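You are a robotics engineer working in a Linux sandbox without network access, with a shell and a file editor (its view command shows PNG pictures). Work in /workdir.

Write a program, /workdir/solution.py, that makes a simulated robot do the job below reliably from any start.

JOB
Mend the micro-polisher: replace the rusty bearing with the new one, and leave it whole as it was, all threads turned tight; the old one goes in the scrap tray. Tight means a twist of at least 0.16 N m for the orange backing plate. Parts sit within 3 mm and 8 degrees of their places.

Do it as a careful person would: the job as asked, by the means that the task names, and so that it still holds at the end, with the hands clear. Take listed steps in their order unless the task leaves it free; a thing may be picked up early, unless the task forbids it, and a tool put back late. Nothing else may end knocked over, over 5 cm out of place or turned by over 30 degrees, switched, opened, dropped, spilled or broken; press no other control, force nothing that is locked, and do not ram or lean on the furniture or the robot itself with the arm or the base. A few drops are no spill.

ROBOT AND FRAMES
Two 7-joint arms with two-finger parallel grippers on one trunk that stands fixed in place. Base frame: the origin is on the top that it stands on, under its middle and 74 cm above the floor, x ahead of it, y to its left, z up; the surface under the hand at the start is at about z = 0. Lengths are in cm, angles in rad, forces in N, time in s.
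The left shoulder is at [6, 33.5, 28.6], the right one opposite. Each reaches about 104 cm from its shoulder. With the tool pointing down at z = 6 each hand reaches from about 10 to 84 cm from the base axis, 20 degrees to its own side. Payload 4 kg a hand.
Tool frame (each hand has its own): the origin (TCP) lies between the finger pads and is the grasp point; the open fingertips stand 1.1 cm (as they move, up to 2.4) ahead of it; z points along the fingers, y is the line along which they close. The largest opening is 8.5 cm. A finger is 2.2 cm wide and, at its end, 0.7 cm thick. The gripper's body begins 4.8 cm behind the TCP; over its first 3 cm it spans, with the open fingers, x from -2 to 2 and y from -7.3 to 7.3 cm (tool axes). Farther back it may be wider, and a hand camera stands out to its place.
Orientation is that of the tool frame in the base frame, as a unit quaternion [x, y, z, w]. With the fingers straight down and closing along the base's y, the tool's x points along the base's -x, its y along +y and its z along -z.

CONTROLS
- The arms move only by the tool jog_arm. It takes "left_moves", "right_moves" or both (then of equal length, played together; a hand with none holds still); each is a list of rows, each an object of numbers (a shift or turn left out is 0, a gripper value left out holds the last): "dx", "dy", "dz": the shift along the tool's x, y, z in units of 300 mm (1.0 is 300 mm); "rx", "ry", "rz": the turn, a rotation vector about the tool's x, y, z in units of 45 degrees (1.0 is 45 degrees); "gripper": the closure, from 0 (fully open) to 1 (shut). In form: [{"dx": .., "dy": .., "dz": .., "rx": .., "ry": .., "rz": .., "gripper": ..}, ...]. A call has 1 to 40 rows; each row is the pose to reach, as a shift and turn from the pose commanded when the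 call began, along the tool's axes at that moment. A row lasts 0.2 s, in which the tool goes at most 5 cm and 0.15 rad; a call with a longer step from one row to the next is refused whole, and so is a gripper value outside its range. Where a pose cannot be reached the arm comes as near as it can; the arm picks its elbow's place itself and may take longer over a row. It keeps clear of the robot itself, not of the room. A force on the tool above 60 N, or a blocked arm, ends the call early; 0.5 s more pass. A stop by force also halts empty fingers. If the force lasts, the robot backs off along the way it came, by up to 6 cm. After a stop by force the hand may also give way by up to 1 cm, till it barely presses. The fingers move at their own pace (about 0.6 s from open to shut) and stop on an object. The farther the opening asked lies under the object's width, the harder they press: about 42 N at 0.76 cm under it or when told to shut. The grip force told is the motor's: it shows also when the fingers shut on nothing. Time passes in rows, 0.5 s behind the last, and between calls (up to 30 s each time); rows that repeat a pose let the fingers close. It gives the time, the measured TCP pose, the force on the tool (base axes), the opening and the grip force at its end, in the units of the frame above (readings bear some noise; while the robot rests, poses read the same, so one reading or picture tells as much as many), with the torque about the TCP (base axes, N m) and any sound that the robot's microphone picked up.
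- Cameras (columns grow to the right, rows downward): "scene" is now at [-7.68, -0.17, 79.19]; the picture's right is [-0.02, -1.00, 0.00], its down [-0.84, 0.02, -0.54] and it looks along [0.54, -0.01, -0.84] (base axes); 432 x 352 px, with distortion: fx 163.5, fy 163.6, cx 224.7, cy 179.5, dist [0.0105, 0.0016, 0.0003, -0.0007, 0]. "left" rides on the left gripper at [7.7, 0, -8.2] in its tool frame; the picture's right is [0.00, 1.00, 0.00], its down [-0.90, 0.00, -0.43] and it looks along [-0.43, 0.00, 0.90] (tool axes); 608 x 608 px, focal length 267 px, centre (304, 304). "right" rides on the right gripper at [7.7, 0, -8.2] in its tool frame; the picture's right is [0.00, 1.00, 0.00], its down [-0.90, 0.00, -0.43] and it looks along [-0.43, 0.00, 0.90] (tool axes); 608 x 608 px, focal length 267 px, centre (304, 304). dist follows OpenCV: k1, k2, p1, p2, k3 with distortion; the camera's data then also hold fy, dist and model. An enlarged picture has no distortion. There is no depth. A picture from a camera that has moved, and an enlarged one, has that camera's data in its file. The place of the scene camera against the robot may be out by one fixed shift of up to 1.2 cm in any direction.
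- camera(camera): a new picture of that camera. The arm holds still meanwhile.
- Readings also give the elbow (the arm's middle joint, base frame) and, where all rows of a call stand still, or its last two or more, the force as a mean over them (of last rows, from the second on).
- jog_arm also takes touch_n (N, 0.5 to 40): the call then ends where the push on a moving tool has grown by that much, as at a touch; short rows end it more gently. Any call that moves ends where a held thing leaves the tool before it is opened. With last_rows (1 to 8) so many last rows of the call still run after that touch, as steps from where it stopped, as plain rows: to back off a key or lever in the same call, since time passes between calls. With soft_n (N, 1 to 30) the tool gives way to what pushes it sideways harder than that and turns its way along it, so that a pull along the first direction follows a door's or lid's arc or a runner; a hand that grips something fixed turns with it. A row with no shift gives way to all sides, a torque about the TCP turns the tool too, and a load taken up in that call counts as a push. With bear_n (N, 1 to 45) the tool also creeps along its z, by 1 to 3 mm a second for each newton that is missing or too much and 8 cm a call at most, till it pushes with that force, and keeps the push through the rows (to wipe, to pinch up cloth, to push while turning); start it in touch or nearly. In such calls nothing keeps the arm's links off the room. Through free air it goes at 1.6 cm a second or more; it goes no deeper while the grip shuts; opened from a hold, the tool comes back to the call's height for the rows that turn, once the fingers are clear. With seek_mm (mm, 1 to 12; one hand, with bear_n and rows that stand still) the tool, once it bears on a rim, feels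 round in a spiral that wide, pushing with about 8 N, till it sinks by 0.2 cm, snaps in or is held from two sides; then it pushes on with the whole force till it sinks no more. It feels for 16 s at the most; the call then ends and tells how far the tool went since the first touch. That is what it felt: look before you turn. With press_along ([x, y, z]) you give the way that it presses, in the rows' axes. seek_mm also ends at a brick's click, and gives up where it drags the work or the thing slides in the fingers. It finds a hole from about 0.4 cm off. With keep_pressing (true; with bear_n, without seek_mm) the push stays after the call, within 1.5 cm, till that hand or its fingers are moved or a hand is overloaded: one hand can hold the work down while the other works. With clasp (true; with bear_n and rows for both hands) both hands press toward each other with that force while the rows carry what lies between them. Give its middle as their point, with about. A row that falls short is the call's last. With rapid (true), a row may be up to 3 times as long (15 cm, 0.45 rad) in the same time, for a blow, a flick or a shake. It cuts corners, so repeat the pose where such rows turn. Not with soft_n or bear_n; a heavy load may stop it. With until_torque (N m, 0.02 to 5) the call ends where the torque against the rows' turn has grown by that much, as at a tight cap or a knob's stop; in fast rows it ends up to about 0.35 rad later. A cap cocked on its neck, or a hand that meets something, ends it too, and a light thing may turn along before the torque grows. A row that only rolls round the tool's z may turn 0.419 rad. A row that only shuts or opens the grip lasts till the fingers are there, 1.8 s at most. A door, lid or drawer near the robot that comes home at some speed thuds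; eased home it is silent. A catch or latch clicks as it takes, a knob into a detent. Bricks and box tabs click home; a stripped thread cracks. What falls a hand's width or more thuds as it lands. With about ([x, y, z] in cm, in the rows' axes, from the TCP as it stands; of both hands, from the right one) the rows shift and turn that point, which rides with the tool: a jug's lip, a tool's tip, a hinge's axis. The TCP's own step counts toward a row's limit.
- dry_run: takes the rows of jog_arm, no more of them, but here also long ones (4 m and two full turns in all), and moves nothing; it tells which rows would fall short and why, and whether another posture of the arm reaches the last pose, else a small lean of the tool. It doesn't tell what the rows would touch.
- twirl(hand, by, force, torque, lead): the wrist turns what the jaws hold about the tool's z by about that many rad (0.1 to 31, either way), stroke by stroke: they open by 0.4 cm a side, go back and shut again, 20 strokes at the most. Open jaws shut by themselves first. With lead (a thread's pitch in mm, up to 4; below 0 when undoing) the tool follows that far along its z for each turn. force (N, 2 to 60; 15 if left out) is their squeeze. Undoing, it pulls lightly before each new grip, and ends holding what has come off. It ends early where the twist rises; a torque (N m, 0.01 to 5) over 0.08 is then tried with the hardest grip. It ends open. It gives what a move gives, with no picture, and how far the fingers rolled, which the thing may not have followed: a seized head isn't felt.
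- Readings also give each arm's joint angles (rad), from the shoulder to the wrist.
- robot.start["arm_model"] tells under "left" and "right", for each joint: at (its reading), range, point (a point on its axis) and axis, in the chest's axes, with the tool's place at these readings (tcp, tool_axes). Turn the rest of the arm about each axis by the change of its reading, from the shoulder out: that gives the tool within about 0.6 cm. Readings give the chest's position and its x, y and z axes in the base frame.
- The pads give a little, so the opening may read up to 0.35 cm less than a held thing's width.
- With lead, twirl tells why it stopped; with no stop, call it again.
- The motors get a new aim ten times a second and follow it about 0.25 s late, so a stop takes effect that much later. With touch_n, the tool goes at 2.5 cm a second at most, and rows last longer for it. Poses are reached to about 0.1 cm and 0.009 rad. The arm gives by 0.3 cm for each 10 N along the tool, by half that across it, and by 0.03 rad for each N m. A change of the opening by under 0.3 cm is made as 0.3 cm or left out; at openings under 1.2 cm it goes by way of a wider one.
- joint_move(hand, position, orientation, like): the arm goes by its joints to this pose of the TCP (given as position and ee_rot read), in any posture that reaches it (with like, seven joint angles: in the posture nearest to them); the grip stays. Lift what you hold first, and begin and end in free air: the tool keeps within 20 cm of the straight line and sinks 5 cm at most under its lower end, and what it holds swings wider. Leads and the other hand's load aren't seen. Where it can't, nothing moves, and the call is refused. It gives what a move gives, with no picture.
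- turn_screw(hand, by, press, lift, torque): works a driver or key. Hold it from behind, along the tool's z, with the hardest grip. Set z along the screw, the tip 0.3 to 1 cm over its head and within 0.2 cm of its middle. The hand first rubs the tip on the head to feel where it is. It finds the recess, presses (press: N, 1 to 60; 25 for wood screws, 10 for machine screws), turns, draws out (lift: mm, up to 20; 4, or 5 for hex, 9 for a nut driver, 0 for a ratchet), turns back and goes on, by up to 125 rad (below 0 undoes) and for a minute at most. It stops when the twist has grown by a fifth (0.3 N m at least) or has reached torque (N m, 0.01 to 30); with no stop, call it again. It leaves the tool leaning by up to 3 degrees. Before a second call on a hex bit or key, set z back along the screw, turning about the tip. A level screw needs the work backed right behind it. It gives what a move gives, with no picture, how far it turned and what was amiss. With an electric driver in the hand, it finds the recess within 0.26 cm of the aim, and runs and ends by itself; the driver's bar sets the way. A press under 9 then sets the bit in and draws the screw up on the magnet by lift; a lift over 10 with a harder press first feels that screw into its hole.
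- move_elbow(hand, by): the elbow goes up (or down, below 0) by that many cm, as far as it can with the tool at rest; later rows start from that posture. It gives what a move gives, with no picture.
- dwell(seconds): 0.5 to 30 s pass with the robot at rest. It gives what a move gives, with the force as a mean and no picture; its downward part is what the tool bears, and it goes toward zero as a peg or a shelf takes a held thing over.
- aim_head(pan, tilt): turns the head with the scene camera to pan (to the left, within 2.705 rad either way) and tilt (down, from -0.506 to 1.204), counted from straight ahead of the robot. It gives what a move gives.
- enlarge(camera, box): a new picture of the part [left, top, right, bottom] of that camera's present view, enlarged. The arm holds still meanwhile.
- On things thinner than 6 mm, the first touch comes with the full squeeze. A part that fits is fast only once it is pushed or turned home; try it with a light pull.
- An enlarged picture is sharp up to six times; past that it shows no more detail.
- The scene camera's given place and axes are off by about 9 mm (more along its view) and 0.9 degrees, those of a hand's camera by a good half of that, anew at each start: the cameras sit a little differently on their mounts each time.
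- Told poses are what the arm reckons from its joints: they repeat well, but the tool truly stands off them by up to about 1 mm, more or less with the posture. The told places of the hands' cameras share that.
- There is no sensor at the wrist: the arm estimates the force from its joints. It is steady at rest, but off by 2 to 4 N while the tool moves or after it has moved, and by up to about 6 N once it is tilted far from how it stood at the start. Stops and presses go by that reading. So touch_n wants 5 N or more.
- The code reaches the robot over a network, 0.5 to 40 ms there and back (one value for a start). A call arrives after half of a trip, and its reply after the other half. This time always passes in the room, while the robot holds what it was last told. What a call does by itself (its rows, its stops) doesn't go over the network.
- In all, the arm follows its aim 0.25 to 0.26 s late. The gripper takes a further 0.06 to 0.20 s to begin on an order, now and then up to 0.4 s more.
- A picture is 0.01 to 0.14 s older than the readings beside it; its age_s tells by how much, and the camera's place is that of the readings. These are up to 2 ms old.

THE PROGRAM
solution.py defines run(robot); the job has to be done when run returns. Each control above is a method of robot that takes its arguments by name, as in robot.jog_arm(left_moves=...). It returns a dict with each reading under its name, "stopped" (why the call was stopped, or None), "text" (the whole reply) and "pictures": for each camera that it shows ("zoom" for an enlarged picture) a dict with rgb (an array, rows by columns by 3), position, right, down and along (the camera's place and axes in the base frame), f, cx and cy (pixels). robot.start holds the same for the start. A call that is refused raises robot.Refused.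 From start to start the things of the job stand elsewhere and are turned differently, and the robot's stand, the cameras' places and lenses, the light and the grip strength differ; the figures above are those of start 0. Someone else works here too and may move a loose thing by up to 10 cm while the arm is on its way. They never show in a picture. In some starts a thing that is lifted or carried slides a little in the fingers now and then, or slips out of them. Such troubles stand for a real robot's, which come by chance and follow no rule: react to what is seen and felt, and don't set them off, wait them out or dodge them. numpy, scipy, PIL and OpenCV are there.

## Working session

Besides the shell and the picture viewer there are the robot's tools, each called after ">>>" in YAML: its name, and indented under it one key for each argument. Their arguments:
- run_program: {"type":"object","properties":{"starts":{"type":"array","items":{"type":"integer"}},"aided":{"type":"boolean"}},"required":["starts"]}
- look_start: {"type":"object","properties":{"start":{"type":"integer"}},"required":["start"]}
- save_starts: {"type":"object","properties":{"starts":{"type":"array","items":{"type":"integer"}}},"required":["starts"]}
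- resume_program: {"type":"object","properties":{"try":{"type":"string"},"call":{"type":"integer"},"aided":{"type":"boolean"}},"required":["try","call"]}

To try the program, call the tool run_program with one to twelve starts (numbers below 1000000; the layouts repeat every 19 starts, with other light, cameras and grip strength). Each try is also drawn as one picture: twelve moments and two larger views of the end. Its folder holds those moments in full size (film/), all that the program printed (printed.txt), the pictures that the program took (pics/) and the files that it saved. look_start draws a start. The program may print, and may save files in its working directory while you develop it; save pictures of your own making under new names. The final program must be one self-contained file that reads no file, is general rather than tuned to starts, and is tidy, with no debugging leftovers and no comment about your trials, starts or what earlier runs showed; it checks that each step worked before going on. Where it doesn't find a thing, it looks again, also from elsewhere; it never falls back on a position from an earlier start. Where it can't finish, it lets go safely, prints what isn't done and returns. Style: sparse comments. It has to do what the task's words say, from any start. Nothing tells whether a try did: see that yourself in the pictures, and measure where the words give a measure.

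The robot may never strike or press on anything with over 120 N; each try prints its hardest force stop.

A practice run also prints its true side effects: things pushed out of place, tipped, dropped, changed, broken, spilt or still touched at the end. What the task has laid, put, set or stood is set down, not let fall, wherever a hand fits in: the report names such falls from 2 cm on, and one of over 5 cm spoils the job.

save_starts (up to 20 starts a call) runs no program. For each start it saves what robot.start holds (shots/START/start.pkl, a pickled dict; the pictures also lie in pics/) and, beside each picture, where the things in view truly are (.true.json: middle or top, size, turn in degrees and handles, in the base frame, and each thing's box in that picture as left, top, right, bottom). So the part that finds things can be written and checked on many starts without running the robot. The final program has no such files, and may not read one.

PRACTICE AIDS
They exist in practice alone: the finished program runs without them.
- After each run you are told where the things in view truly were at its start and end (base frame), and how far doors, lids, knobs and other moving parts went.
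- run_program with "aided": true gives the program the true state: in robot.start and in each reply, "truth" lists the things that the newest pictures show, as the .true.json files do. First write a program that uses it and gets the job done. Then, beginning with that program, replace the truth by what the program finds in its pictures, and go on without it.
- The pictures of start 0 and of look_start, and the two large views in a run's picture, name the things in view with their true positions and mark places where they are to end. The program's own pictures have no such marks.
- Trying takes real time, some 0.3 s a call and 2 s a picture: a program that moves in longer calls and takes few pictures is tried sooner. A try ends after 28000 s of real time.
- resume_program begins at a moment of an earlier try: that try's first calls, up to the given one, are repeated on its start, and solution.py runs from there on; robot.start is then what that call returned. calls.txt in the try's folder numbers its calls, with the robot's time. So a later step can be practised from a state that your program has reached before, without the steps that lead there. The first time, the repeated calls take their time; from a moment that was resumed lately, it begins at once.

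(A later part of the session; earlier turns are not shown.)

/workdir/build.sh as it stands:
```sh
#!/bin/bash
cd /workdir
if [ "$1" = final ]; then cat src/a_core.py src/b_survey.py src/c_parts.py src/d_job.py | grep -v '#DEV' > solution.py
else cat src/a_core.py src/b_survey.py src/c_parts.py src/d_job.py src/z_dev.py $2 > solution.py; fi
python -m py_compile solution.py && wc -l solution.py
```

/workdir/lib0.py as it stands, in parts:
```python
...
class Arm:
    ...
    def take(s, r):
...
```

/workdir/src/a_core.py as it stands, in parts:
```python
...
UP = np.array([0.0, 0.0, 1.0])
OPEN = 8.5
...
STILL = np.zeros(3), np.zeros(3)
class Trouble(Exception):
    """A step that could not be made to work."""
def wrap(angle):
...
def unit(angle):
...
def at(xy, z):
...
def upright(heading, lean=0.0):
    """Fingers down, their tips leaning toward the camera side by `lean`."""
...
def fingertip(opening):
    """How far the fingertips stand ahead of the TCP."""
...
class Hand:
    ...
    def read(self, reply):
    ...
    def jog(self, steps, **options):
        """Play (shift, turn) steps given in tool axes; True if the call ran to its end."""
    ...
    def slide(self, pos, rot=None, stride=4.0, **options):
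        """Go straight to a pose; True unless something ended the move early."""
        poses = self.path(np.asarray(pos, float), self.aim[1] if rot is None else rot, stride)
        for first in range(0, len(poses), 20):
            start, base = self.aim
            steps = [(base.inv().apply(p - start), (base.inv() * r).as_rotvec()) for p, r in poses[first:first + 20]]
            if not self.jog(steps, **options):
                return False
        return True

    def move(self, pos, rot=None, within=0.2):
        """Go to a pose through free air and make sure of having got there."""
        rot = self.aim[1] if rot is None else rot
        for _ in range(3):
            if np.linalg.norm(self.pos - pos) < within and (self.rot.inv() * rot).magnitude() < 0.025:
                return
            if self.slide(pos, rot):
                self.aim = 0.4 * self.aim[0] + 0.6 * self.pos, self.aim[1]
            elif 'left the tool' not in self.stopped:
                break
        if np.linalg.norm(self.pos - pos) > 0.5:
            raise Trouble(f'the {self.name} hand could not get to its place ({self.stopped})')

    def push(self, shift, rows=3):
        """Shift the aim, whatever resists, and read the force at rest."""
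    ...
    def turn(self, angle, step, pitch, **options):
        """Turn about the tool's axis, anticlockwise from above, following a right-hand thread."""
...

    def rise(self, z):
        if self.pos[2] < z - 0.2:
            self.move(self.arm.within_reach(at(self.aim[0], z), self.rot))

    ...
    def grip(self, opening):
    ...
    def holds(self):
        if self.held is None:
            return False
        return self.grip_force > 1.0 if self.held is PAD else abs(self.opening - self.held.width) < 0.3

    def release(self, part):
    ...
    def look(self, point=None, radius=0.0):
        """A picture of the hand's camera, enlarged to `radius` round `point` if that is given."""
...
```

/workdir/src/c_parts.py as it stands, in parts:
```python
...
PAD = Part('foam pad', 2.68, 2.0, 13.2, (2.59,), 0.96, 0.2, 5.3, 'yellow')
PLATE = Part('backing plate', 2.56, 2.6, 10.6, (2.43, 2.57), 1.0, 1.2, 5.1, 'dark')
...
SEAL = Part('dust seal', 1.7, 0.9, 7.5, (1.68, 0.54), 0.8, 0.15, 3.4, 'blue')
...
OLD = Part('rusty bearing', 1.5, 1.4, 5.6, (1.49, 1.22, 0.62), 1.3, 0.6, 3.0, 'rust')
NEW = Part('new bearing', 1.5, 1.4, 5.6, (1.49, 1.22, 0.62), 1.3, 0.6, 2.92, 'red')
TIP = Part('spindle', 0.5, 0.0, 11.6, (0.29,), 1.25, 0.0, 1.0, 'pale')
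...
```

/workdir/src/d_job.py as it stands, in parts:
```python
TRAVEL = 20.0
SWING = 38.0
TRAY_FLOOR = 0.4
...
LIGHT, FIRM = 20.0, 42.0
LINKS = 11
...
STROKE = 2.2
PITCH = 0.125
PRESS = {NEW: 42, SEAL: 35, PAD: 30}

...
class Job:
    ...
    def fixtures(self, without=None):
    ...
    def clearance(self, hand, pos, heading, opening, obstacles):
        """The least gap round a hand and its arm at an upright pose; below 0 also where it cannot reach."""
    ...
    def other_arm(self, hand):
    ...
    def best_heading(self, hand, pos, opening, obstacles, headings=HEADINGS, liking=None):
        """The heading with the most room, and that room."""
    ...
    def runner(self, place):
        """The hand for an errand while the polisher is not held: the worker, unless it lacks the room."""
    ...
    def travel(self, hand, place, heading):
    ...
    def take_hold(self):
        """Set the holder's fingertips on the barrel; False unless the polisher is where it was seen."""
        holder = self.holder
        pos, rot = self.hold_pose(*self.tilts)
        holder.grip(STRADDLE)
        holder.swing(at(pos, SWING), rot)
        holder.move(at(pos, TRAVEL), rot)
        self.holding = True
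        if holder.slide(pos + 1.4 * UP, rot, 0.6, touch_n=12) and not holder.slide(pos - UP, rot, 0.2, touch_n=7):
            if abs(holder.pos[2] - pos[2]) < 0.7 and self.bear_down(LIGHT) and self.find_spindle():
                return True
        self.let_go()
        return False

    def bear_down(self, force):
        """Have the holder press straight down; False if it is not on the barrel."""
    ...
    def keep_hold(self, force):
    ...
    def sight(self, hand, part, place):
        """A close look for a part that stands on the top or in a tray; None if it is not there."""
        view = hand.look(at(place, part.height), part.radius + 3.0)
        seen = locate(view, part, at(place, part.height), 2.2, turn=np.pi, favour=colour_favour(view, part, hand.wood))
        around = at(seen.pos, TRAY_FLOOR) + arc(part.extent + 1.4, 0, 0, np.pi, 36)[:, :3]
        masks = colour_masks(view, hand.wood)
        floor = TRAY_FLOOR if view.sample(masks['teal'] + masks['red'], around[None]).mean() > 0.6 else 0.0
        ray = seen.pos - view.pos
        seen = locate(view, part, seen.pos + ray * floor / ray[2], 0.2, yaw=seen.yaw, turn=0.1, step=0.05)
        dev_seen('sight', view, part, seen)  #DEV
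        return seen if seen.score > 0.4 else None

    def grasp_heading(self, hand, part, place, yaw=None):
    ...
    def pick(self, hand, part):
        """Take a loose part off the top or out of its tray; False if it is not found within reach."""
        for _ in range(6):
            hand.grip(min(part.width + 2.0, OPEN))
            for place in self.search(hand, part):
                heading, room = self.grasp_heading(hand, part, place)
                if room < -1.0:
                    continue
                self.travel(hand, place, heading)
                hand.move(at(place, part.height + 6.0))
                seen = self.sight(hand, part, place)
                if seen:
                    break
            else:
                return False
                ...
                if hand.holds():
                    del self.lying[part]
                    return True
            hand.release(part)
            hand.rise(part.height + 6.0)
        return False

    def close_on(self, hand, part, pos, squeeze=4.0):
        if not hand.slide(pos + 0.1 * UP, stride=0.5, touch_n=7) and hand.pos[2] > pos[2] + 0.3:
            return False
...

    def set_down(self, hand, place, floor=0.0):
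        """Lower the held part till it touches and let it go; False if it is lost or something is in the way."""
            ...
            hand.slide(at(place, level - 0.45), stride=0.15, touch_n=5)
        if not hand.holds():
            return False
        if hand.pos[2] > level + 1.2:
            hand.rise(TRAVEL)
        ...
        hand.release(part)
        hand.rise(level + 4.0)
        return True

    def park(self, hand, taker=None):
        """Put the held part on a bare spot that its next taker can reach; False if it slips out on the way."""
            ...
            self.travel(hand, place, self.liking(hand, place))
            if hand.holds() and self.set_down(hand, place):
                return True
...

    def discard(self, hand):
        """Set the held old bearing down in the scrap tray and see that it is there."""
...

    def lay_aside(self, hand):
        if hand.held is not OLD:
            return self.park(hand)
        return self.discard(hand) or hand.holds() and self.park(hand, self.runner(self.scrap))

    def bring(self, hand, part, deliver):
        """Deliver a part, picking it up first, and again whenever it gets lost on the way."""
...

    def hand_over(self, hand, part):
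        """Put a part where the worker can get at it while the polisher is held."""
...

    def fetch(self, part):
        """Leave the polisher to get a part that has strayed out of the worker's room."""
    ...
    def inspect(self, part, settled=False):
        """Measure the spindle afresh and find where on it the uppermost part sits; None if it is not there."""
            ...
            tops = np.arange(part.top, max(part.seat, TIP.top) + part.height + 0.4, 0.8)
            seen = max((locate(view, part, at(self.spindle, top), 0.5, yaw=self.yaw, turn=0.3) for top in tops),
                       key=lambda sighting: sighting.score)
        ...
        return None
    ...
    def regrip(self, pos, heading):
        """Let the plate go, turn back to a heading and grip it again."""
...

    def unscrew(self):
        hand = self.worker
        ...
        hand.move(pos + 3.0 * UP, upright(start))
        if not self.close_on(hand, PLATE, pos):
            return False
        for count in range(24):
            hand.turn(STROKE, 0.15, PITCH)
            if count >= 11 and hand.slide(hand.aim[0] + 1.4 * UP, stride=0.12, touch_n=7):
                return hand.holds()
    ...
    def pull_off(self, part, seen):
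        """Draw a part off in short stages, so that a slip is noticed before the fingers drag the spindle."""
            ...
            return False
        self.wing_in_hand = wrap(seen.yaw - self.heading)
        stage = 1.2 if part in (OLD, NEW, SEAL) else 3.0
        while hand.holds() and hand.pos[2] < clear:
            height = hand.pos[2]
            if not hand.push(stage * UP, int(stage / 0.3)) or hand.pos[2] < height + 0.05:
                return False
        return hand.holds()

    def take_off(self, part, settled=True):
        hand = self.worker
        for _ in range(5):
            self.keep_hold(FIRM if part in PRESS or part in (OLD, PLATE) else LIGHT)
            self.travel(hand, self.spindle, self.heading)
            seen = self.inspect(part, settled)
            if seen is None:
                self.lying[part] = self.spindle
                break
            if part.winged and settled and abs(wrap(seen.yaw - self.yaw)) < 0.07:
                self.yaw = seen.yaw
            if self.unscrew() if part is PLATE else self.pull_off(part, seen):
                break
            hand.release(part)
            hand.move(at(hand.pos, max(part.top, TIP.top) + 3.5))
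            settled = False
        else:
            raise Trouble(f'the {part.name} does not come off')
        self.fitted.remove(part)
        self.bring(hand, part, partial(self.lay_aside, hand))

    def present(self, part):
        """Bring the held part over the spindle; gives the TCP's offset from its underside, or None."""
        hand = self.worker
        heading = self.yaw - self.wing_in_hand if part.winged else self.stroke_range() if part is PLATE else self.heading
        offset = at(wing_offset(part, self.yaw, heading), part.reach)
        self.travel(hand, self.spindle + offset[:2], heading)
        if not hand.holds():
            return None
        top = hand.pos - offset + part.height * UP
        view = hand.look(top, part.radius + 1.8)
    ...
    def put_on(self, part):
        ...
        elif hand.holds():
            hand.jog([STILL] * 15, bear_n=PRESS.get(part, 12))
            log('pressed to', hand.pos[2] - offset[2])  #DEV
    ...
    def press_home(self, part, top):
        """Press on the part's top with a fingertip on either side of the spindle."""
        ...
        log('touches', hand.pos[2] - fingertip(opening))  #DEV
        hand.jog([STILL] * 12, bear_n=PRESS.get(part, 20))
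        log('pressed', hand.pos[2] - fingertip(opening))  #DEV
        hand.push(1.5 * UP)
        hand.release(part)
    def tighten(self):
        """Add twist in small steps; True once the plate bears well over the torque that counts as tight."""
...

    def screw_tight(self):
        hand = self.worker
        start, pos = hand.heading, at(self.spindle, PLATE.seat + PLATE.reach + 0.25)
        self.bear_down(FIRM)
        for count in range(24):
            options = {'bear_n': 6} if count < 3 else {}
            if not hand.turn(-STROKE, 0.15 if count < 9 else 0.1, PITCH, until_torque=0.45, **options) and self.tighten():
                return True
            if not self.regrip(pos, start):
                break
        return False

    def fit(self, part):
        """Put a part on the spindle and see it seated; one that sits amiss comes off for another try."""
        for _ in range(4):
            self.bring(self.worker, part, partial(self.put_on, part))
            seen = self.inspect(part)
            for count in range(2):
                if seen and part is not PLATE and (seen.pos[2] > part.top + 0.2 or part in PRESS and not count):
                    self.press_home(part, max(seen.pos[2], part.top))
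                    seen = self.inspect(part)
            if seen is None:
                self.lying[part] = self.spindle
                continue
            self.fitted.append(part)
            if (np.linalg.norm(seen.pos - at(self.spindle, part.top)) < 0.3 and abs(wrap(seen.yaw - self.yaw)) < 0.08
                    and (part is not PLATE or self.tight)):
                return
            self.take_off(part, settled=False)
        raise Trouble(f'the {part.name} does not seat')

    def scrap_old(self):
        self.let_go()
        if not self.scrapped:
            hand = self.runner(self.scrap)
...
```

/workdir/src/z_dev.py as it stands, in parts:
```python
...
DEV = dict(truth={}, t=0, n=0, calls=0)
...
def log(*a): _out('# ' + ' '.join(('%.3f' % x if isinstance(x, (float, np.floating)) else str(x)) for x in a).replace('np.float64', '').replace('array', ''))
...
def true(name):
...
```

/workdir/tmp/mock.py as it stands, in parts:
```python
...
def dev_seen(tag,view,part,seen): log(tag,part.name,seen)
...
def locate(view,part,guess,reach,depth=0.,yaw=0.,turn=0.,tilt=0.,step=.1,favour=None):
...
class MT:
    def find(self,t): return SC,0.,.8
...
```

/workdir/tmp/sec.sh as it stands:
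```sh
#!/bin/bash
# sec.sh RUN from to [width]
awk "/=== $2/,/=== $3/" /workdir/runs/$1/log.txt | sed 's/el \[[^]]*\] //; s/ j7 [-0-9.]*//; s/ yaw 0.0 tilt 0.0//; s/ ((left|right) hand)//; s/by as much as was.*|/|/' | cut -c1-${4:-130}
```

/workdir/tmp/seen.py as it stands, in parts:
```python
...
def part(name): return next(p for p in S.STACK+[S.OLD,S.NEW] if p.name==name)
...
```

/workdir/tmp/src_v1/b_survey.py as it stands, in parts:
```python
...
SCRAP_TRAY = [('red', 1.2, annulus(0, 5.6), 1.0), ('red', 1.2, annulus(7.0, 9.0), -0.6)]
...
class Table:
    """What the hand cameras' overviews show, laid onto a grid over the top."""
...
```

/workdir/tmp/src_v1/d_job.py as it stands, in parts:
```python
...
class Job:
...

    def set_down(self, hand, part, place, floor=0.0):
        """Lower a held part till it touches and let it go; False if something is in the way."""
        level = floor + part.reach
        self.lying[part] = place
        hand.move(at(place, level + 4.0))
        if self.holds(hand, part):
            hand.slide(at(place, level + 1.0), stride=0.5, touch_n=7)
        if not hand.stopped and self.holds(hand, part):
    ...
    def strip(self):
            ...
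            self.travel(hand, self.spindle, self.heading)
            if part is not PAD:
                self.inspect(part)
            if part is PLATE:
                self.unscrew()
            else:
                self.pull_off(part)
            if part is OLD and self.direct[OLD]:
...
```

```bash
cd /workdir; cp -r src tmp/src_v2; python - <<'E'
def sub(path, pairs):
    s=open(path).read()
    for a,b in pairs:
        assert s.count(a)==1,(s.count(a),a)
        s=s.replace(a,b)
    open(path,'w').write(s)
def between(path,a,b):
    s=open(path).read(); return s[s.index(a):s.index(b)]
A='src/a_core.py'; D='src/d_job.py'
sub(A,[
('''    def move(self, pos, rot=None, within=0.2):''','''    def feel(self, pos, stride, force):
        """Go toward a place; False if something is in the way. The force reading wavers, so a touch must repeat."""
        for count in range(8):
            before = self.pos
            if self.slide(pos, stride=stride, touch_n=force):
                return True
            if count and np.linalg.norm(self.pos - before) < 0.15:
                break
        return False

    def move(self, pos, rot=None, within=0.2):'''),
('''    def rise(self, z):''','''    def wiggle(self, twist):
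        """Pull a little way while twisting out and back, which eases a tight fit; the tighter, the shorter the way."""
        rise = np.clip(2.0 + 0.08 * self.force[2], 0.5, 1.4)
        return self.jog([(-UP * rise * k / 18, -UP * twist * (1 - abs(k % 6 - 3) / 3)) for k in range(1, 19)])

    def rise(self, z):'''),
('''        return self.grip_force > 1.0 if self.held is PAD else abs(self.opening - self.held.width) < 0.3
''','''        if self.grip_force < 1.0:
            self.jog([STILL] * 3)
        if self.grip_force > 1.0 and (self.held is PAD or abs(self.opening - self.held.width) < 0.3):
            return True
        self.held = None
        return False
'''),
])
sub(D,[
('''        if holder.slide(pos + 1.4 * UP, rot, 0.6, touch_n=12) and not holder.slide(pos - UP, rot, 0.2, touch_n=7):
''','''        if holder.feel(pos + 1.4 * UP, 0.6, 12) and not holder.feel(pos - UP, 0.2, 7):
'''),
('''        if not hand.slide(pos + 0.1 * UP, stride=0.5, touch_n=7) and hand.pos[2] > pos[2] + 0.3:''',
 '''        if not hand.feel(pos + 0.1 * UP, 0.5, 9) and hand.pos[2] > pos[2] + 0.3:'''),
(between(D,'    def set_down(','        if not hand.holds():\n            return False\n        if hand.pos[2] > level + 1.2'),
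'''    def set_down(self, hand, part, place, floor=0.0):
        """Lower the held part till it touches and let it go; False if it is lost or something is in the way."""
        level = floor + part.reach
        hand.move(at(place, level + LOW))
        if hand.holds() and hand.feel(at(place, level + 1.0), 0.5, 9):
            hand.slide(at(place, level - 0.45), stride=0.15, touch_n=5)
'''),
('hand.rise(level + 4.0)','hand.rise(level + LOW)'),
('hand.holds() and self.set_down(hand, place):','hand.holds() and self.set_down(hand, part, place):'),
('TRAVEL = 20.0\n','LOW = 3.6\nTRAVEL = 20.0\n'),
(between(D,'    def discard(','    def lay_aside('),
'''    def beside_scrap(self, hand, heading, obstacles):
        """The nearest free place next to the scrap tray from which the camera sees it."""
        sides = [self.scrap - reach * unit(heading + turn) for reach in (9.5, 12.0) for turn in np.linspace(-1.8, 1.8, 9)]
        free = [side for side in sides if all(
            self.clearance(hand, at(place, TRAY_FLOOR + OLD.reach + LOW), heading, OLD.width, obstacles) > 1.0
            for place in np.linspace(side, self.scrap, 4)[:3])]
        return min(free, key=lambda side: np.linalg.norm(side - hand.pos[:2]) + np.linalg.norm(side - self.scrap),
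                   default=self.scrap)

    def discard(self, hand):
        """Carry the held old bearing low over the scrap tray's rim, set it down and see that it is there."""
        for _ in range(4):
            obstacles = np.r_[self.fixtures(), self.other_arm(hand)]
            heading, room = self.best_heading(hand, at(self.scrap, 3.0), 4.6, obstacles)
            if room < (1.5 if self.holding else -1.0) or not hand.holds():
                break
            side = self.beside_scrap(hand, heading, obstacles)
            self.travel(hand, side, heading)
            place, _, score = Table([hand.look()]).find(SCRAP_TRAY)
            log('scrap', side, place, score, true('scrap'))  #DEV
            if score < 0.4 or not hand.holds():
                break
            moved, self.scrap = np.linalg.norm(place - self.scrap), place
            if moved > 2.0:
                continue
            hand.move(at(side, TRAY_FLOOR + OLD.reach + LOW))
            if hand.holds() and self.set_down(hand, OLD, place, TRAY_FLOOR):
                hand.rise(OLD.height + 6.0)
                seen = self.sight(hand, OLD, place)
                self.scrapped = seen is not None and seen.pos[2] > OLD.height + TRAY_FLOOR / 2
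                break
        return self.scrapped

'''),
('''        return self.discard(hand) or hand.holds() and self.park(hand, self.runner(self.scrap))
''','''        return self.discard(hand) or OLD in self.lying or hand.holds() and self.park(hand, self.runner(self.scrap))
'''),
(between(D,'    def bring(','    def hand_over('),
'''    def take(self, hand, part):
        """Get a part that is not fitted into the hand, even if it has fallen back onto the spindle."""
        nearby = self.holding and np.linalg.norm(self.lying[part] - self.spindle) < 4.0
        if nearby and self.draw_off(part, settled=False) or self.pick(hand, part):
            del self.lying[part]
            return True
        return False

    def bring(self, hand, part, deliver):
        """Deliver a part, picking it up first, and again whenever it gets lost on the way."""
        for _ in range(8):
            if not hand.holds():
                self.lying.setdefault(part, (hand.pos if hand.dropped is None else hand.dropped)[:2])
                log('take', part.name, self.lying[part])  #DEV
            if hand.holds() or self.take(hand, part):
                if deliver():
                    return
            elif self.holding:
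                self.fetch(part)
            else:
                break
        raise Trouble(f'the {part.name} could not be brought to its place')

'''),
('''                    del self.lying[part]
                    return True
            hand.release(part)''','''                    return True
            hand.release(part)'''),
('''            ray = seen.pos - view.pos
            seen.pos = view.pos + ray * ((self.spindle - view.pos[:2]) @ ray[:2]) / (ray[:2] @ ray[:2])
            dev_seen('inspect', view, part, seen)  #DEV
            if seen.score > 0.33 and (part is PAD or seen.pos[2] > part.top - 0.5):
''','''            if part is not PAD:
                ray = seen.pos - view.pos
                seen.pos = view.pos + ray * ((self.spindle - view.pos[:2]) @ ray[:2]) / (ray[:2] @ ray[:2])
            dev_seen('inspect', view, part, seen)  #DEV
            if seen.score > 0.33 and seen.pos[2] > part.top - 0.5:
'''),
('locate(view, part, at(self.spindle, top), 0.5, yaw=self.yaw, turn=0.3) for top in tops),',
 'locate(view, part, at(self.spindle, top), 0.6, yaw=self.yaw, turn=0.3) for top in tops),'),
('    def unscrew(self):','    def unscrew(self, settled):'),
('''        if not self.close_on(hand, PLATE, pos):
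            return False
''','''        if not (self.close_on(hand, PLATE, pos) and self.bear_down(FIRM)):
            return False
'''),
('if count >= 11 and hand.slide(','if (count >= 11 or not settled) and hand.slide('),
(between(D,'        self.wing_in_hand = wrap(seen.yaw - self.heading)','    def present('),
'''        self.wing_in_hand = wrap(seen.yaw - self.heading)
        if part in PRESS and not self.bear_down(FIRM):
            return False
        twist = max((-0.45, 0.45), key=lambda turn: self.clearance(hand, pos, self.heading + turn, part.width,
                                                                   self.holder_arm[LINKS:]))
        stage = 1.2 if part in (OLD, NEW, SEAL) else 3.0
        while hand.holds() and hand.pos[2] < clear:
            height = hand.pos[2]
            gripped = part in (OLD, NEW) and height < clear - 2.5
            if not (hand.wiggle(twist) if gripped else hand.push(stage * UP, int(stage / 0.3))) or hand.pos[2] < height + 0.05:
                return False
        return hand.holds()

    def draw_off(self, part, settled):
        """Get the uppermost part off the spindle and into the hand; False if it is not on the spindle."""
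        hand = self.worker
        for _ in range(5):
            self.keep_hold(FIRM if part in PRESS else LIGHT)
            self.travel(hand, self.spindle, self.heading)
            seen = self.inspect(part, settled)
            if seen is None:
                return False
            if part.winged and settled and abs(wrap(seen.yaw - self.yaw)) < 0.07:
                self.yaw = seen.yaw
            if self.unscrew(settled) if part is PLATE else self.pull_off(part, seen):
                return True
            hand.release(part)
            hand.move(at(hand.pos, max(part.top, TIP.top) + 3.5))
            settled = False
        raise Trouble(f'the {part.name} does not come off')

    def take_off(self, part, settled=True):
        if not self.draw_off(part, settled):
            self.lying[part] = self.spindle
        self.fitted.remove(part)
        self.bring(self.worker, part, partial(self.lay_aside, self.worker))

'''),
('PRESS = {NEW: 42, SEAL: 35, PAD: 30}','PRESS = {OLD: 44, NEW: 44, SEAL: 35, PLATE: 6, PAD: 30}'),
('''            hand.jog([STILL] * 15, bear_n=PRESS.get(part, 12))''','''            hand.jog([STILL] * 15, bear_n=PRESS[part] if part in (NEW, SEAL) else 12)'''),
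('''        hand.jog([STILL] * 12, bear_n=PRESS.get(part, 20))
        log('pressed', hand.pos[2] - fingertip(opening))  #DEV
''','''        for _ in range(5):
            height = hand.pos[2]
            hand.jog([STILL] * 12, bear_n=PRESS.get(part, 20))
            log('pressed', hand.pos[2] - fingertip(opening))  #DEV
            if hand.pos[2] < part.top + fingertip(opening) + 0.05 or hand.pos[2] > height - 0.05:
                break
'''),
(between(D,'    def screw_tight(','    def scrap_old('),
'''    def screw_tight(self):
        """Turn the held plate on; True if it came tight, and only after the whole length of its thread."""
        hand = self.worker
        start, pos = hand.heading, at(self.spindle, PLATE.seat + PLATE.reach + 0.25)
        self.bear_down(FIRM)
        for count in range(24):
            options = {'bear_n': 6} if count < 3 else {}
            if not hand.turn(-STROKE, 0.15 if count < 9 else 0.1, PITCH, until_torque=0.45, **options) and self.tighten():
                return count >= 8
            if not self.regrip(pos, start):
                break
        return False

    def fit(self, part):
        """Put a part on the spindle and see it seated; one that sits amiss comes off for another try."""
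        for leeway in (0.2, 0.22, 0.25, 0.3):
            if part in self.fitted:
                self.take_off(part, settled=False)
            self.bring(self.worker, part, partial(self.put_on, part))
            seen = self.inspect(part, settled=part is PLATE and self.tight)
            for count in range(2):
                if seen and part is not PLATE and (seen.pos[2] > part.top + 0.2 or part in PRESS and not count):
                    self.press_home(part, max(seen.pos[2], part.top))
                    seen = self.inspect(part)
            if seen is None:
                self.lying[part] = self.spindle
                continue
            self.fitted.append(part)
            seated = np.linalg.norm(seen.pos[:2] - self.spindle) < leeway and seen.pos[2] < part.top + leeway
            if seated and abs(wrap(seen.yaw - self.yaw)) < 0.08 and (part is not PLATE or self.tight):
                return
        raise Trouble(f'the {part.name} does not seat')

'''),
])
E
grep -n 'hand.held\|\.held' src/d_job.py; grep -n 'PRESS' src/d_job.py
```

```text
397:        hand.held, hand.dropped = part, None
418:        part, blocked = hand.held, []
465:        if hand.held is not OLD:
735:                if hand.held:
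736:                    hand.release(hand.held)
14:PRESS = {OLD: 44, NEW: 44, SEAL: 35, PLATE: 6, PAD: 30}
575:        if part in PRESS and not self.bear_down(FIRM):
591:            self.keep_hold(FIRM if part in PRESS else LIGHT)
649:            hand.jog([STILL] * 15, bear_n=PRESS[part] if part in (NEW, SEAL) else 12)
663:            hand.jog([STILL] * 12, bear_n=PRESS.get(part, 20))
701:                if seen and part is not PLATE and (seen.pos[2] > part.top + 0.2 or part in PRESS and not count):
```

```bash
cd /workdir; cat > tmp/ed.py <<'E'
def sub(path, pairs):
    s=open(path).read()
    for a,b in pairs:
        assert s.count(a)==1,(s.count(a),a)
        s=s.replace(a,b)
    open(path,'w').write(s)
def between(path,a,b):
    s=open(path).read(); i=s.index(a); return s[i:s.index(b,i)]
A='/workdir/src/a_core.py'; B='/workdir/src/b_survey.py'; C='/workdir/src/c_parts.py'; D='/workdir/src/d_job.py'
E
python - <<'E'
exec(open('/workdir/tmp/ed.py').read())
sub(A,[('np.clip(2.0 + 0.08 * self.force[2], 0.5, 1.4)','np.clip(1.8 + 0.08 * self.force[2], 0.45, 1.1)')])
sub(D,[('PRESS = {OLD: 44, NEW: 44, SEAL: 35, PLATE: 6, PAD: 30}','FAST = (PAD, PLATE, SEAL, OLD, NEW)\nPRESS = {NEW: 44, SEAL: 35, PAD: 30}'),
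('if part in PRESS and not self.bear_down(FIRM)','if part in FAST and not self.bear_down(FIRM)'),
('FIRM if part in PRESS else LIGHT','FIRM if part in FAST else LIGHT'),
('''            gripped = part in (OLD, NEW) and height < clear - 2.5
            if not (hand.wiggle(twist) if gripped else hand.push(stage * UP, int(stage / 0.3))) or hand.pos[2] < height + 0.05:
''','''            binding = part in (OLD, NEW) and height < clear - 2.5
            finished = hand.wiggle(twist) if binding else hand.push(stage * UP, int(stage / 0.3))
            if not finished or hand.pos[2] < height + 0.05:
'''),
('''                if hand.held:
                    hand.release(hand.held)
''','''                if hand is self.worker or not self.holding:
                    hand.grip(min(hand.opening + 1.6, OPEN))
'''),
])
E
cat > tmp/x_end.py <<'E'
_scrap_old = Job.scrap_old
def _test(self):
    hand = self.worker
    log('=== END TEST')
    self.bear_down(FIRM)
    hand.move(at(self.spindle, 19.0), upright(self.heading)); hand.look()
    for k, t in DEV['truth'].items():
        if t['when'] >= DEV['t'] - .5 and 'garage' not in k: log(k, t.get('centre'), t.get('yaw'), t.get('tilt'))
    hand.grip(6.9)
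    self.close_on(hand, PAD, at(self.spindle, PAD.seat + PAD.reach), squeeze=2.5)
    for k in range(12): hand.push(0.15 * UP, 1)
    hand.push(2 * UP, 6)
    self.park(hand)
    self.fitted.remove(PAD)
    self.bear_down(FIRM)
    self.travel(hand, self.spindle, self.heading); hand.grip(6.6)
    self.close_on(hand, PLATE, at(self.spindle, PLATE.seat + PLATE.reach + 0.2))
    for k in range(10): hand.turn(0.02, 0.02, 0.0)
    _scrap_old(self)
Job.scrap_old = _test
E
./build.sh dev; for l in 0 3 11 16; do timeout 250 python tmp/mock.py $l 2 0.3 0.05 2>&1 | tail -4 | cut -c1-250; done
```

```text
1338 solution.py
0 2 OK t 771 calls 507 moves 3 slips 0 []
3 2 OK t 806 calls 535 moves 3 slips 0 []
11 2 OK t 724 calls 470 moves 1 slips 0 []
16 2 OK t 799 calls 524 moves 2 slips 0 []
```

```bash
cd /workdir; ./build.sh dev tmp/x_end.py
```

```text
1358 solution.py
```

>>> run_program:
  starts: [3,18,14,16]
  aided: true

```text
start 3: the program ran to its end; ended at 1011 s after 588 calls; force stops 0; side effects: none; picture: runs/025_start3/film.png
truly, at the start (base frame, cm): micro-polisher middle [34.0, 18.1, 5.8], turned -66.0 degrees; new bearing middle [23.4, -25.4, 1.1], turned -66.0 degrees; bearing cover middle [38.1, 9.1, 6.8], turned -66.0 degrees; blue dust seal middle [38.1, 9.1, 8.0], turned -66.0 degrees; brass counterweight middle [38.3, 8.7, 9.0], turned -66.0 degrees; orange backing plate middle [38.1, 9.1, 11.9], turned -66.0 degrees; yellow foam pad middle [38.1, 9.1, 14.2], turned -66.0 degrees; scrap tray top [39.5, -22.6, 0.4], turned -99.0 degrees; polisher leaflet middle [58.2, -7.0, 13.3], turned -90.0 degrees; scrap tray middle [39.5, -22.6, 1.2], turned -99.0 degrees; teal parts tray middle [23.4, -25.4, 0.6], turned -66.0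 degrees; garage door section middle [87.6, -11.1, 42.7], turned to -0.0 degrees (shut 0.0, open 95.0)
truly, at the end (base frame, cm): micro-polisher middle [33.9, 17.0, 5.8], turned -72.0 degrees; new bearing middle [36.9, 7.7, 6.3], turned -56.0 degrees; bearing cover middle [36.8, 7.7, 6.8], turned -79.0 degrees; blue dust seal middle [36.9, 7.7, 8.0], turned -62.0 degrees; brass counterweight middle [37.1, 7.2, 9.0], turned -66.0 degrees; orange backing plate middle [36.9, 7.7, 11.9], turned 33.0 degrees; yellow foam pad middle [36.1, -3.5, 1.0], turned -52.0 degrees; rusty bearing middle [39.4, -23.0, 1.1], turned -57.0 degrees; scrap tray top [39.5, -22.6, 0.4], turned -99.0 degrees
truly, parts that move: garage door section turns from 0 (shut) to 95 (open) degrees: -0 at the start, -0 to -0 on the way, -0 at the end
Stopped: the right hand could not get to its place (stopped in row 5 (right hand): the arm was blocked; the commanded pose is now the measured one). Not done: leave the rusty bearing in the scrap tray, hands clear.

start 18: the program ran to its end; ended at 415 s after 234 calls; force stops 0; side effects: none; picture: runs/025_start18/film.png
truly, at the start (base frame, cm): micro-polisher middle [23.0, 20.6, 5.8], turned -66.0 degrees; new bearing middle [18.2, -15.9, 1.1], turned -102.0 degrees; bearing cover middle [27.0, 11.6, 6.8], turned -66.0 degrees; blue dust seal middle [27.0, 11.6, 8.0], turned -66.0 degrees; brass counterweight middle [27.2, 11.1, 9.0], turned -66.0 degrees; white spacer middle [27.0, 11.6, 10.0], turned -66.0 degrees; orange backing plate middle [27.0, 11.6, 11.9], turned -66.0 degrees; yellow foam pad middle [27.0, 11.6, 14.2], turned -66.0 degrees; scrap tray top [32.6, -24.3, 0.4], turned -90.0 degrees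; polisher leaflet middle [55.7, 7.4, 13.3], turned -89.0 degrees; garage door section middle [82.6, -6.1, 42.7], turned to -0.0 degrees (shut 0.0, open 95.0); scrap tray middle [32.6, -24.3, 1.2], turned -90.0 degrees
truly, at the end (base frame, cm): micro-polisher middle [23.0, 20.5, 5.8], turned -66.0 degrees; new bearing middle [25.0, 0.9, 0.7], turned -87.0 degrees; bearing cover middle [26.9, 11.5, 6.8], turned -66.0 degrees; blue dust seal middle [18.4, 20.8, 0.5], turned -117.0 degrees; brass counterweight middle [34.0, -6.9, 0.6], turned -66.0 degrees; white spacer middle [12.0, 13.0, 0.5], turned -66.0 degrees; orange backing plate middle [37.1, 16.1, 1.3], turned -95.0 degrees; yellow foam pad middle [36.0, 3.0, 1.0], turned -66.0 degrees; scrap tray top [32.6, -24.3, 0.4], turned -90.0 degrees; teal parts tray middle [18.2, -15.9, 0.6], turned -102.0 degrees
truly, parts that move: garage door section turns from 0 (shut) to 95 (open) degrees: -0 at the start, -0 to -0 on the way, -0 at the end
Stopped: the right hand could not get to its place (out of reach). Not done: take off the dust seal; take off the bearing cover; take off the rusty bearing; fit the new bearing; fit the bearing cover; fit the dust seal; fit the counterweight; fit the spacer; fit the backing plate; fit the foam pad; leave the rusty bearing in the scrap tray, hands clear.

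start 14: the program ran to its end; ended at 724 s after 376 calls; force stops 0; side effects: none; picture: runs/025_start14/film.png
truly, at the start (base frame, cm): micro-polisher middle [41.4, -4.8, 5.8], turned -61.0 degrees; new bearing middle [63.9, -6.7, 1.1], turned 20.0 degrees; bearing cover middle [46.1, -13.4, 6.8], turned -61.0 degrees; blue dust seal middle [46.1, -13.4, 8.0], turned -61.0 degrees; brass counterweight middle [46.3, -13.9, 9.0], turned -61.0 degrees; white spacer middle [46.1, -13.4, 10.0], turned -61.0 degrees; orange backing plate middle [46.1, -13.4, 11.9], turned -61.0 degrees; yellow foam pad middle [46.1, -13.4, 14.2], turned -61.0 degrees; scrap tray top [67.0, 8.8, 0.4], turned -3.0 degrees; polisher leaflet middle [43.0, 29.1, 13.3], turned 0.0 degrees; scrap tray middle [67.0, 8.8, 1.2], turned -3.0 degrees; teal parts tray middle [63.9, -6.7, 0.6], turned 20.0 degrees
truly, at the end (base frame, cm): micro-polisher middle [42.0, -5.1, 5.8], turned -55.0 degrees; new bearing middle [44.6, -13.2, 6.0], turned 11.0 degrees; bearing cover middle [64.9, -22.0, 0.7], turned -61.0 degrees; blue dust seal middle [52.0, 3.0, 0.5], turned -61.0 degrees; brass counterweight middle [30.0, -18.1, 0.6], turned -61.0 degrees; white spacer middle [34.8, -25.0, 0.5], turned -61.0 degrees; orange backing plate middle [55.1, -22.0, 1.3], turned -31.0 degrees; yellow foam pad middle [45.0, -25.1, 1.0], turned -61.0 degrees; rusty bearing middle [23.0, -11.0, 0.7], turned -58.0 degrees; scrap tray top [67.0, 8.8, 0.4], turned -3.0 degrees; garage door section middle [51.1, 57.6, 42.7], turned to -0.0 degrees (shut 0.0, open 95.0); garage door section middle [51.0, 58.3, 88.5], turned to -0.0 degrees (shut 0.0, open 95.0)
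truly, parts that move: garage door section turns from 0 (shut) to 95 (open) degrees: -0 at the start, -0 to -0 on the way, -0 at the end; garage door section turns from 0 (shut) to 95 (open) degrees: -0 at the start, -0 to -0 on the way, -0 at the end; garage door section turns from 0 (shut) to 95 (open) degrees: -0 at the start, -0 to -0 on the way, -0 at the end
Stopped: the new bearing could not be brought to its place. Not done: fit the new bearing; fit the bearing cover; fit the dust seal; fit the counterweight; fit the spacer; fit the backing plate; fit the foam pad; leave the rusty bearing in the scrap tray, hands clear.

start 16: the program ran to its end; ended at 988 s after 572 calls; force stops 0; side effects: none; picture: runs/025_start16/film.png
truly, at the start (base frame, cm): micro-polisher middle [33.9, 14.3, 5.8], turned -67.0 degrees; new bearing middle [21.2, -18.4, 1.1], turned -103.0 degrees; bearing cover middle [37.7, 5.3, 6.8], turned -67.0 degrees; blue dust seal middle [37.7, 5.3, 8.0], turned -67.0 degrees; brass counterweight middle [37.9, 4.9, 9.0], turned -67.0 degrees; white spacer middle [37.7, 5.3, 10.0], turned -67.0 degrees; orange backing plate middle [37.7, 5.3, 11.9], turned -67.0 degrees; yellow foam pad middle [37.7, 5.3, 14.2], turned -67.0 degrees; scrap tray top [35.0, -23.3, 0.4], turned -94.0 degrees; polisher leaflet middle [56.2, 0.7, 13.3], turned -90.0 degrees; scrap tray middle [35.0, -23.3, 1.2], turned -94.0 degrees; teal parts tray middle [21.2, -18.4, 0.6], turned -103.0 degrees; garage door section middle [82.6, -6.1, 42.7], turned to -0.0 degrees (shut 0.0, open 95.0)
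truly, at the end (base frame, cm): micro-polisher middle [34.0, 12.2, 5.8], turned -73.0 degrees; new bearing middle [36.9, 2.8, 6.3], turned -90.0 degrees; bearing cover middle [36.9, 2.9, 6.8], turned -64.0 degrees; blue dust seal middle [36.9, 2.8, 8.0], turned -64.0 degrees; brass counterweight middle [37.2, 2.4, 9.0], turned -56.0 degrees; orange backing plate middle [36.9, 2.8, 11.9], turned 37.0 degrees; yellow foam pad middle [35.1, -6.0, 1.0], turned -76.0 degrees; rusty bearing middle [34.8, -23.5, 1.1], turned -73.0 degrees; scrap tray top [35.0, -23.3, 0.4], turned -94.0 degrees
truly, parts that move: garage door section turns from 0 (shut) to 95 (open) degrees: -0 at the start, -0 to -0 on the way, 0 at the end; garage door section turns from 0 (shut) to 95 (open) degrees: 0 at the start, 0 to 0 on the way, 0 at the end; garage door section turns from 0 (shut) to 95 (open) degrees: -0 at the start, -0 to -0 on the way, -0 at the end
Stopped: the right hand could not get to its place (stopped in row 5 (right hand): the arm was blocked; the commanded pose is now the measured one). Not done: leave the rusty bearing in the scrap tray, hands clear.
```

```bash
cd /workdir; tmp/sec.sh 025_start3 "END TEST" "zzz" 150 | head -60
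```

```text
# === END TEST
 528 l 927 n3 -> [33.87 18.42  7.45] h1.98 F[ 0.5 -1.9  0.3] T0.09 op 2.24/0 
 529 l 928 n5 -> [33.87 18.41  7.4 ] h1.98 F[-4.1 -0.9 26.4] T0.08 op 2.40/4 
 530 l 930 n5 -> [33.84 18.46  7.36] h1.98 F[-6.  -0.4 37. ] T0.10 op 2.49/6 
 531 l 932 n5 -> [33.8  18.44  7.35] h1.98 F[-5.7  0.  41.9] T0.14 op 2.53/7 
 532 l 934 n5 -> [33.85 18.41  7.32] h1.98 F[-3.1  1.4 39.8] T-0.12 op 2.64/13 
 533 r 934 n1 -> [37.83  8.61 18.97] h0.42 F[0.5 1.3 0.8] T0.05 op 6.93/0  | z7.39 F40
# micro-polisher [34.3, 17.7, 5.8] -69.000 0
# new bearing [37.8, 8.6, 6.3] -53.000 0
# bearing cover [37.8, 8.6, 6.8] -76.000 0
# blue dust seal [37.8, 8.6, 8.0] -59.000 0
# brass counterweight [38.1, 8.1, 9.0] -66.000 0
# orange backing plate [37.8, 8.6, 11.9] 18.000 0
# yellow foam pad [37.8, 8.6, 14.2] -53.000 0
# scrap tray [39.5, -22.6, 1.2] -99.000 0
# polisher leaflet [58.2, -7.0, 13.3] -90.000 0
# teal parts tray [23.4, -25.4, 0.6] -66.000 0
# rusty bearing [39.4, -23.0, 1.1] -57.000 0
 535 r 936 grip 6.9 -> [37.84  8.62 18.98] h0.42 F[0.4 1.2 0.8] T0.03 op 6.93/0  | z7.19 F37
 536 r 938 n7 touch=9 -> [37.87  8.66 15.58] h0.42 F[-0.3  2.8  2.8] T0.29 op 6.93/0  | z7.19 F37
 537 r 938 n1 -> [37.87  8.63 15.48] h0.42 F[0.1 0.4 1.5] T0.25 op 6.93/0  | z7.19 F37
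 538 r 940 grip 2.5 -> [37.85  8.65 15.72] h0.42 F[-2.3 -1.   6.3] T0.13 op 3.17/17  | z7.19 F37
 539 r 941 n3 -> [37.85  8.65 15.74] h0.42 F[-2.  -0.7  5.1] T0.12 op 2.99/13  | z7.19 F38
 540 r 942 n3 -> [37.85  8.64 15.75] h0.42 F[-1.2  0.2  1.6] T0.13 op 2.99/14  | z7.19 F38
 541 r 943 n3 -> [37.85  8.64 15.75] h0.42 F[-1.   0.7 -1.2] T0.13 op 2.99/14  | z7.19 F38
 542 r 944 n3 -> [37.85  8.64 15.75] h0.42 F[-0.5  1.4 -6.9] T0.13 op 2.99/13  | z7.19 F38
 543 r 945 n3 -> [37.85  8.64 15.75] h0.42 F[ -0.5   1.4 -10.3] T0.11 op 2.99/14  | z7.19 F38
 544 r 946 n3 -> [37.85  8.64 15.76] h0.42 F[  0.1   2.3 -14.2] T0.14 op 2.99/13  | z7.19 F38
 545 r 948 n3 -> [37.85  8.64 15.76] h0.42 F[  0.4   2.7 -15.9] T0.15 op 2.99/13  | z7.19 F38
 546 r 949 n3 -> [37.92  8.67 16.58] h0.42 F[-0.2  0.9  3.2] T0.19 op 2.99/14  | z7.19 F38
 547 r 951 n3 -> [37.88  8.63 16.82] h0.42 F[-0.2  3.4  0.9] T0.18 op 2.99/13  | z7.19 F37
 548 r 952 n3 -> [37.88  8.65 16.94] h0.42 F[0.7 2.9 1.2] T0.17 op 2.99/13  | z7.19 F38
 549 r 953 n3 -> [37.87  8.65 17.05] h0.42 F[-0.7  3.2  1.6] T0.15 op 2.99/14  | z7.19 F38
 550 r 954 n3 -> [37.88  8.64 17.18] h0.42 F[-1.   3.2  2.1] T0.13 op 2.99/14  | z7.19 F38
 551 r 957 n8 -> [37.89  8.67 19.25] h0.42 F[-2.4  1.3  2.9] T-0.01 op 2.99/13  | z7.19 F38
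 552 r 957 n1 -> [37.84  8.65 20.08] h0.42 F[-1.5  2.5  3.2] T-0.16 op 2.99/13  | z7.19 F38
 553 r 959 n3 -> [36.06 -3.05 20.02] h0.42 F[0.2 3.2 1. ] T0.19 op 3.12/20  | z7.19 F38
 554 r 960 n4 -> [36.04 -2.93  5.84] h0.43 F[-0.8  3.   1.4] T0.25 op 2.97/13  | z7.19 F38
 555 r 962 n6 touch=9 -> [36.04 -3.    3.24] h0.43 F[-2.  -0.1  0.9] T0.35 op 2.97/13  | z7.19 F38
 556 r 963 n10 touch=5 -> [36.04 -2.96  3.24] h0.43 F[-0.9  0.6 -0.2] T0.37 op 2.97/13 row 3 (right hand): TOUCH | z7.45 F10
 557 r 964 grip 6.9 -> [36.04 -2.96  3.24] h0.43 F[-1.   0.7 -0.2] T0.36 op 6.89/0  | z7.45 F10
 558 r 965 n1 -> [36.01 -3.05  5.89] h0.43 F[-0.4  1.1  0.6] T0.05 op 6.89/0  | z7.45 F10
 559 l 966 n3 -> [33.86 18.42  7.45] h1.99 F[-1.9  0.4  9.5] T0.07 op 2.29/0 
 560 l 967 n5 -> [33.84 18.39  7.4 ] h1.98 F[-6.4  0.5 33.8] T0.09 op 2.44/6 
 561 l 969 n5 -> [33.81 18.4   7.38] h1.98 F[-6.3  0.9 41.3] T0.10 op 2.53/8 
 562 l 971 n5 -> [33.8  18.38  7.29] h1.98 F[-3.5  2.1 38.6] T0.15 op 2.88/15 
 563 r 973 n4 -> [36.03 -3.03 19.97] h0.43 F[-1.2  1.7  0.7] T0.14 op 6.89/0  | z7.32 F38
 564 r 974 n3 -> [37.92  8.59 19.97] h0.42 F[-0.9  0.7  2.6] T0.24 op 6.89/0  | z7.32 F39
 565 r 976 grip 6.6 -> [37.92  8.59 19.98] h0.42 F[-0.3  1.2  1. ] T0.23 op 6.60/0  | z7.26 F35
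 566 r 979 n12 touch=9 -> [37.87  8.61 14.2 ] h0.42 F[0.4 1.1 2.4] T0.29 op 6.56/0  | z7.26 F37
 567 r 979 n1 -> [37.9   8.61 14.08] h0.42 F[-0.9  0.4  2.9] T0.26 op 6.60/0  | z7.26 F37
 568 r 981 grip 0.0 -> [37.9   8.62 14.1 ] h0.42 F[-0.7  0.6  2.9] T0.27 op 5.17/34  | z7.26 F37
 569 r 982 n1 -> [37.9   8.61 14.1 ] h0.43 F[-1.   1.   2.6] T-0.05 op 5.17/34  | z7.26 F37
 570 r 983 n1 -> [37.9   8.61 14.1 ] h0.45 F[-1.   2.8 -0.1] T-0.07 op 5.17/34  | z7.26 F37
 571 r 983 n1 -> [37.9   8.61 14.1 ] h0.47 F[-1.6  1.5  1.6] T-0.12 op 5.17/33  | z7.26 F37
 572 r 984 n1 -> [37.9   8.61 14.1 ] h0.49 F[-1.4  0.7  3.2] T-0.06 op 5.17/34  | z7.26 F37
 573 r 985 n1 -> [37.9   8.61 14.1 ] h0.51 F[1.  1.4 1.7] T-0.05 op 5.17/34  | z7.26 F37
 574 r 986 n1 -> [37.9   8.61 14.1 ] h0.53 F[-0.4  0.3  1.4] T-0.01 op 5.17/33  | z7.26 F37
 575 r 986 n1 -> [37.9   8.61 14.1 ] h0.55 F[ 0.7 -0.6  2.8] T-0.01 op 5.17/34  | z7.26 F37
 576 r 987 n1 -> [37.9   8.61 14.1 ] h0.57 F[-0.3 -0.5  1.3] T-0.03 op 5.17/34  | z7.26 F37
```

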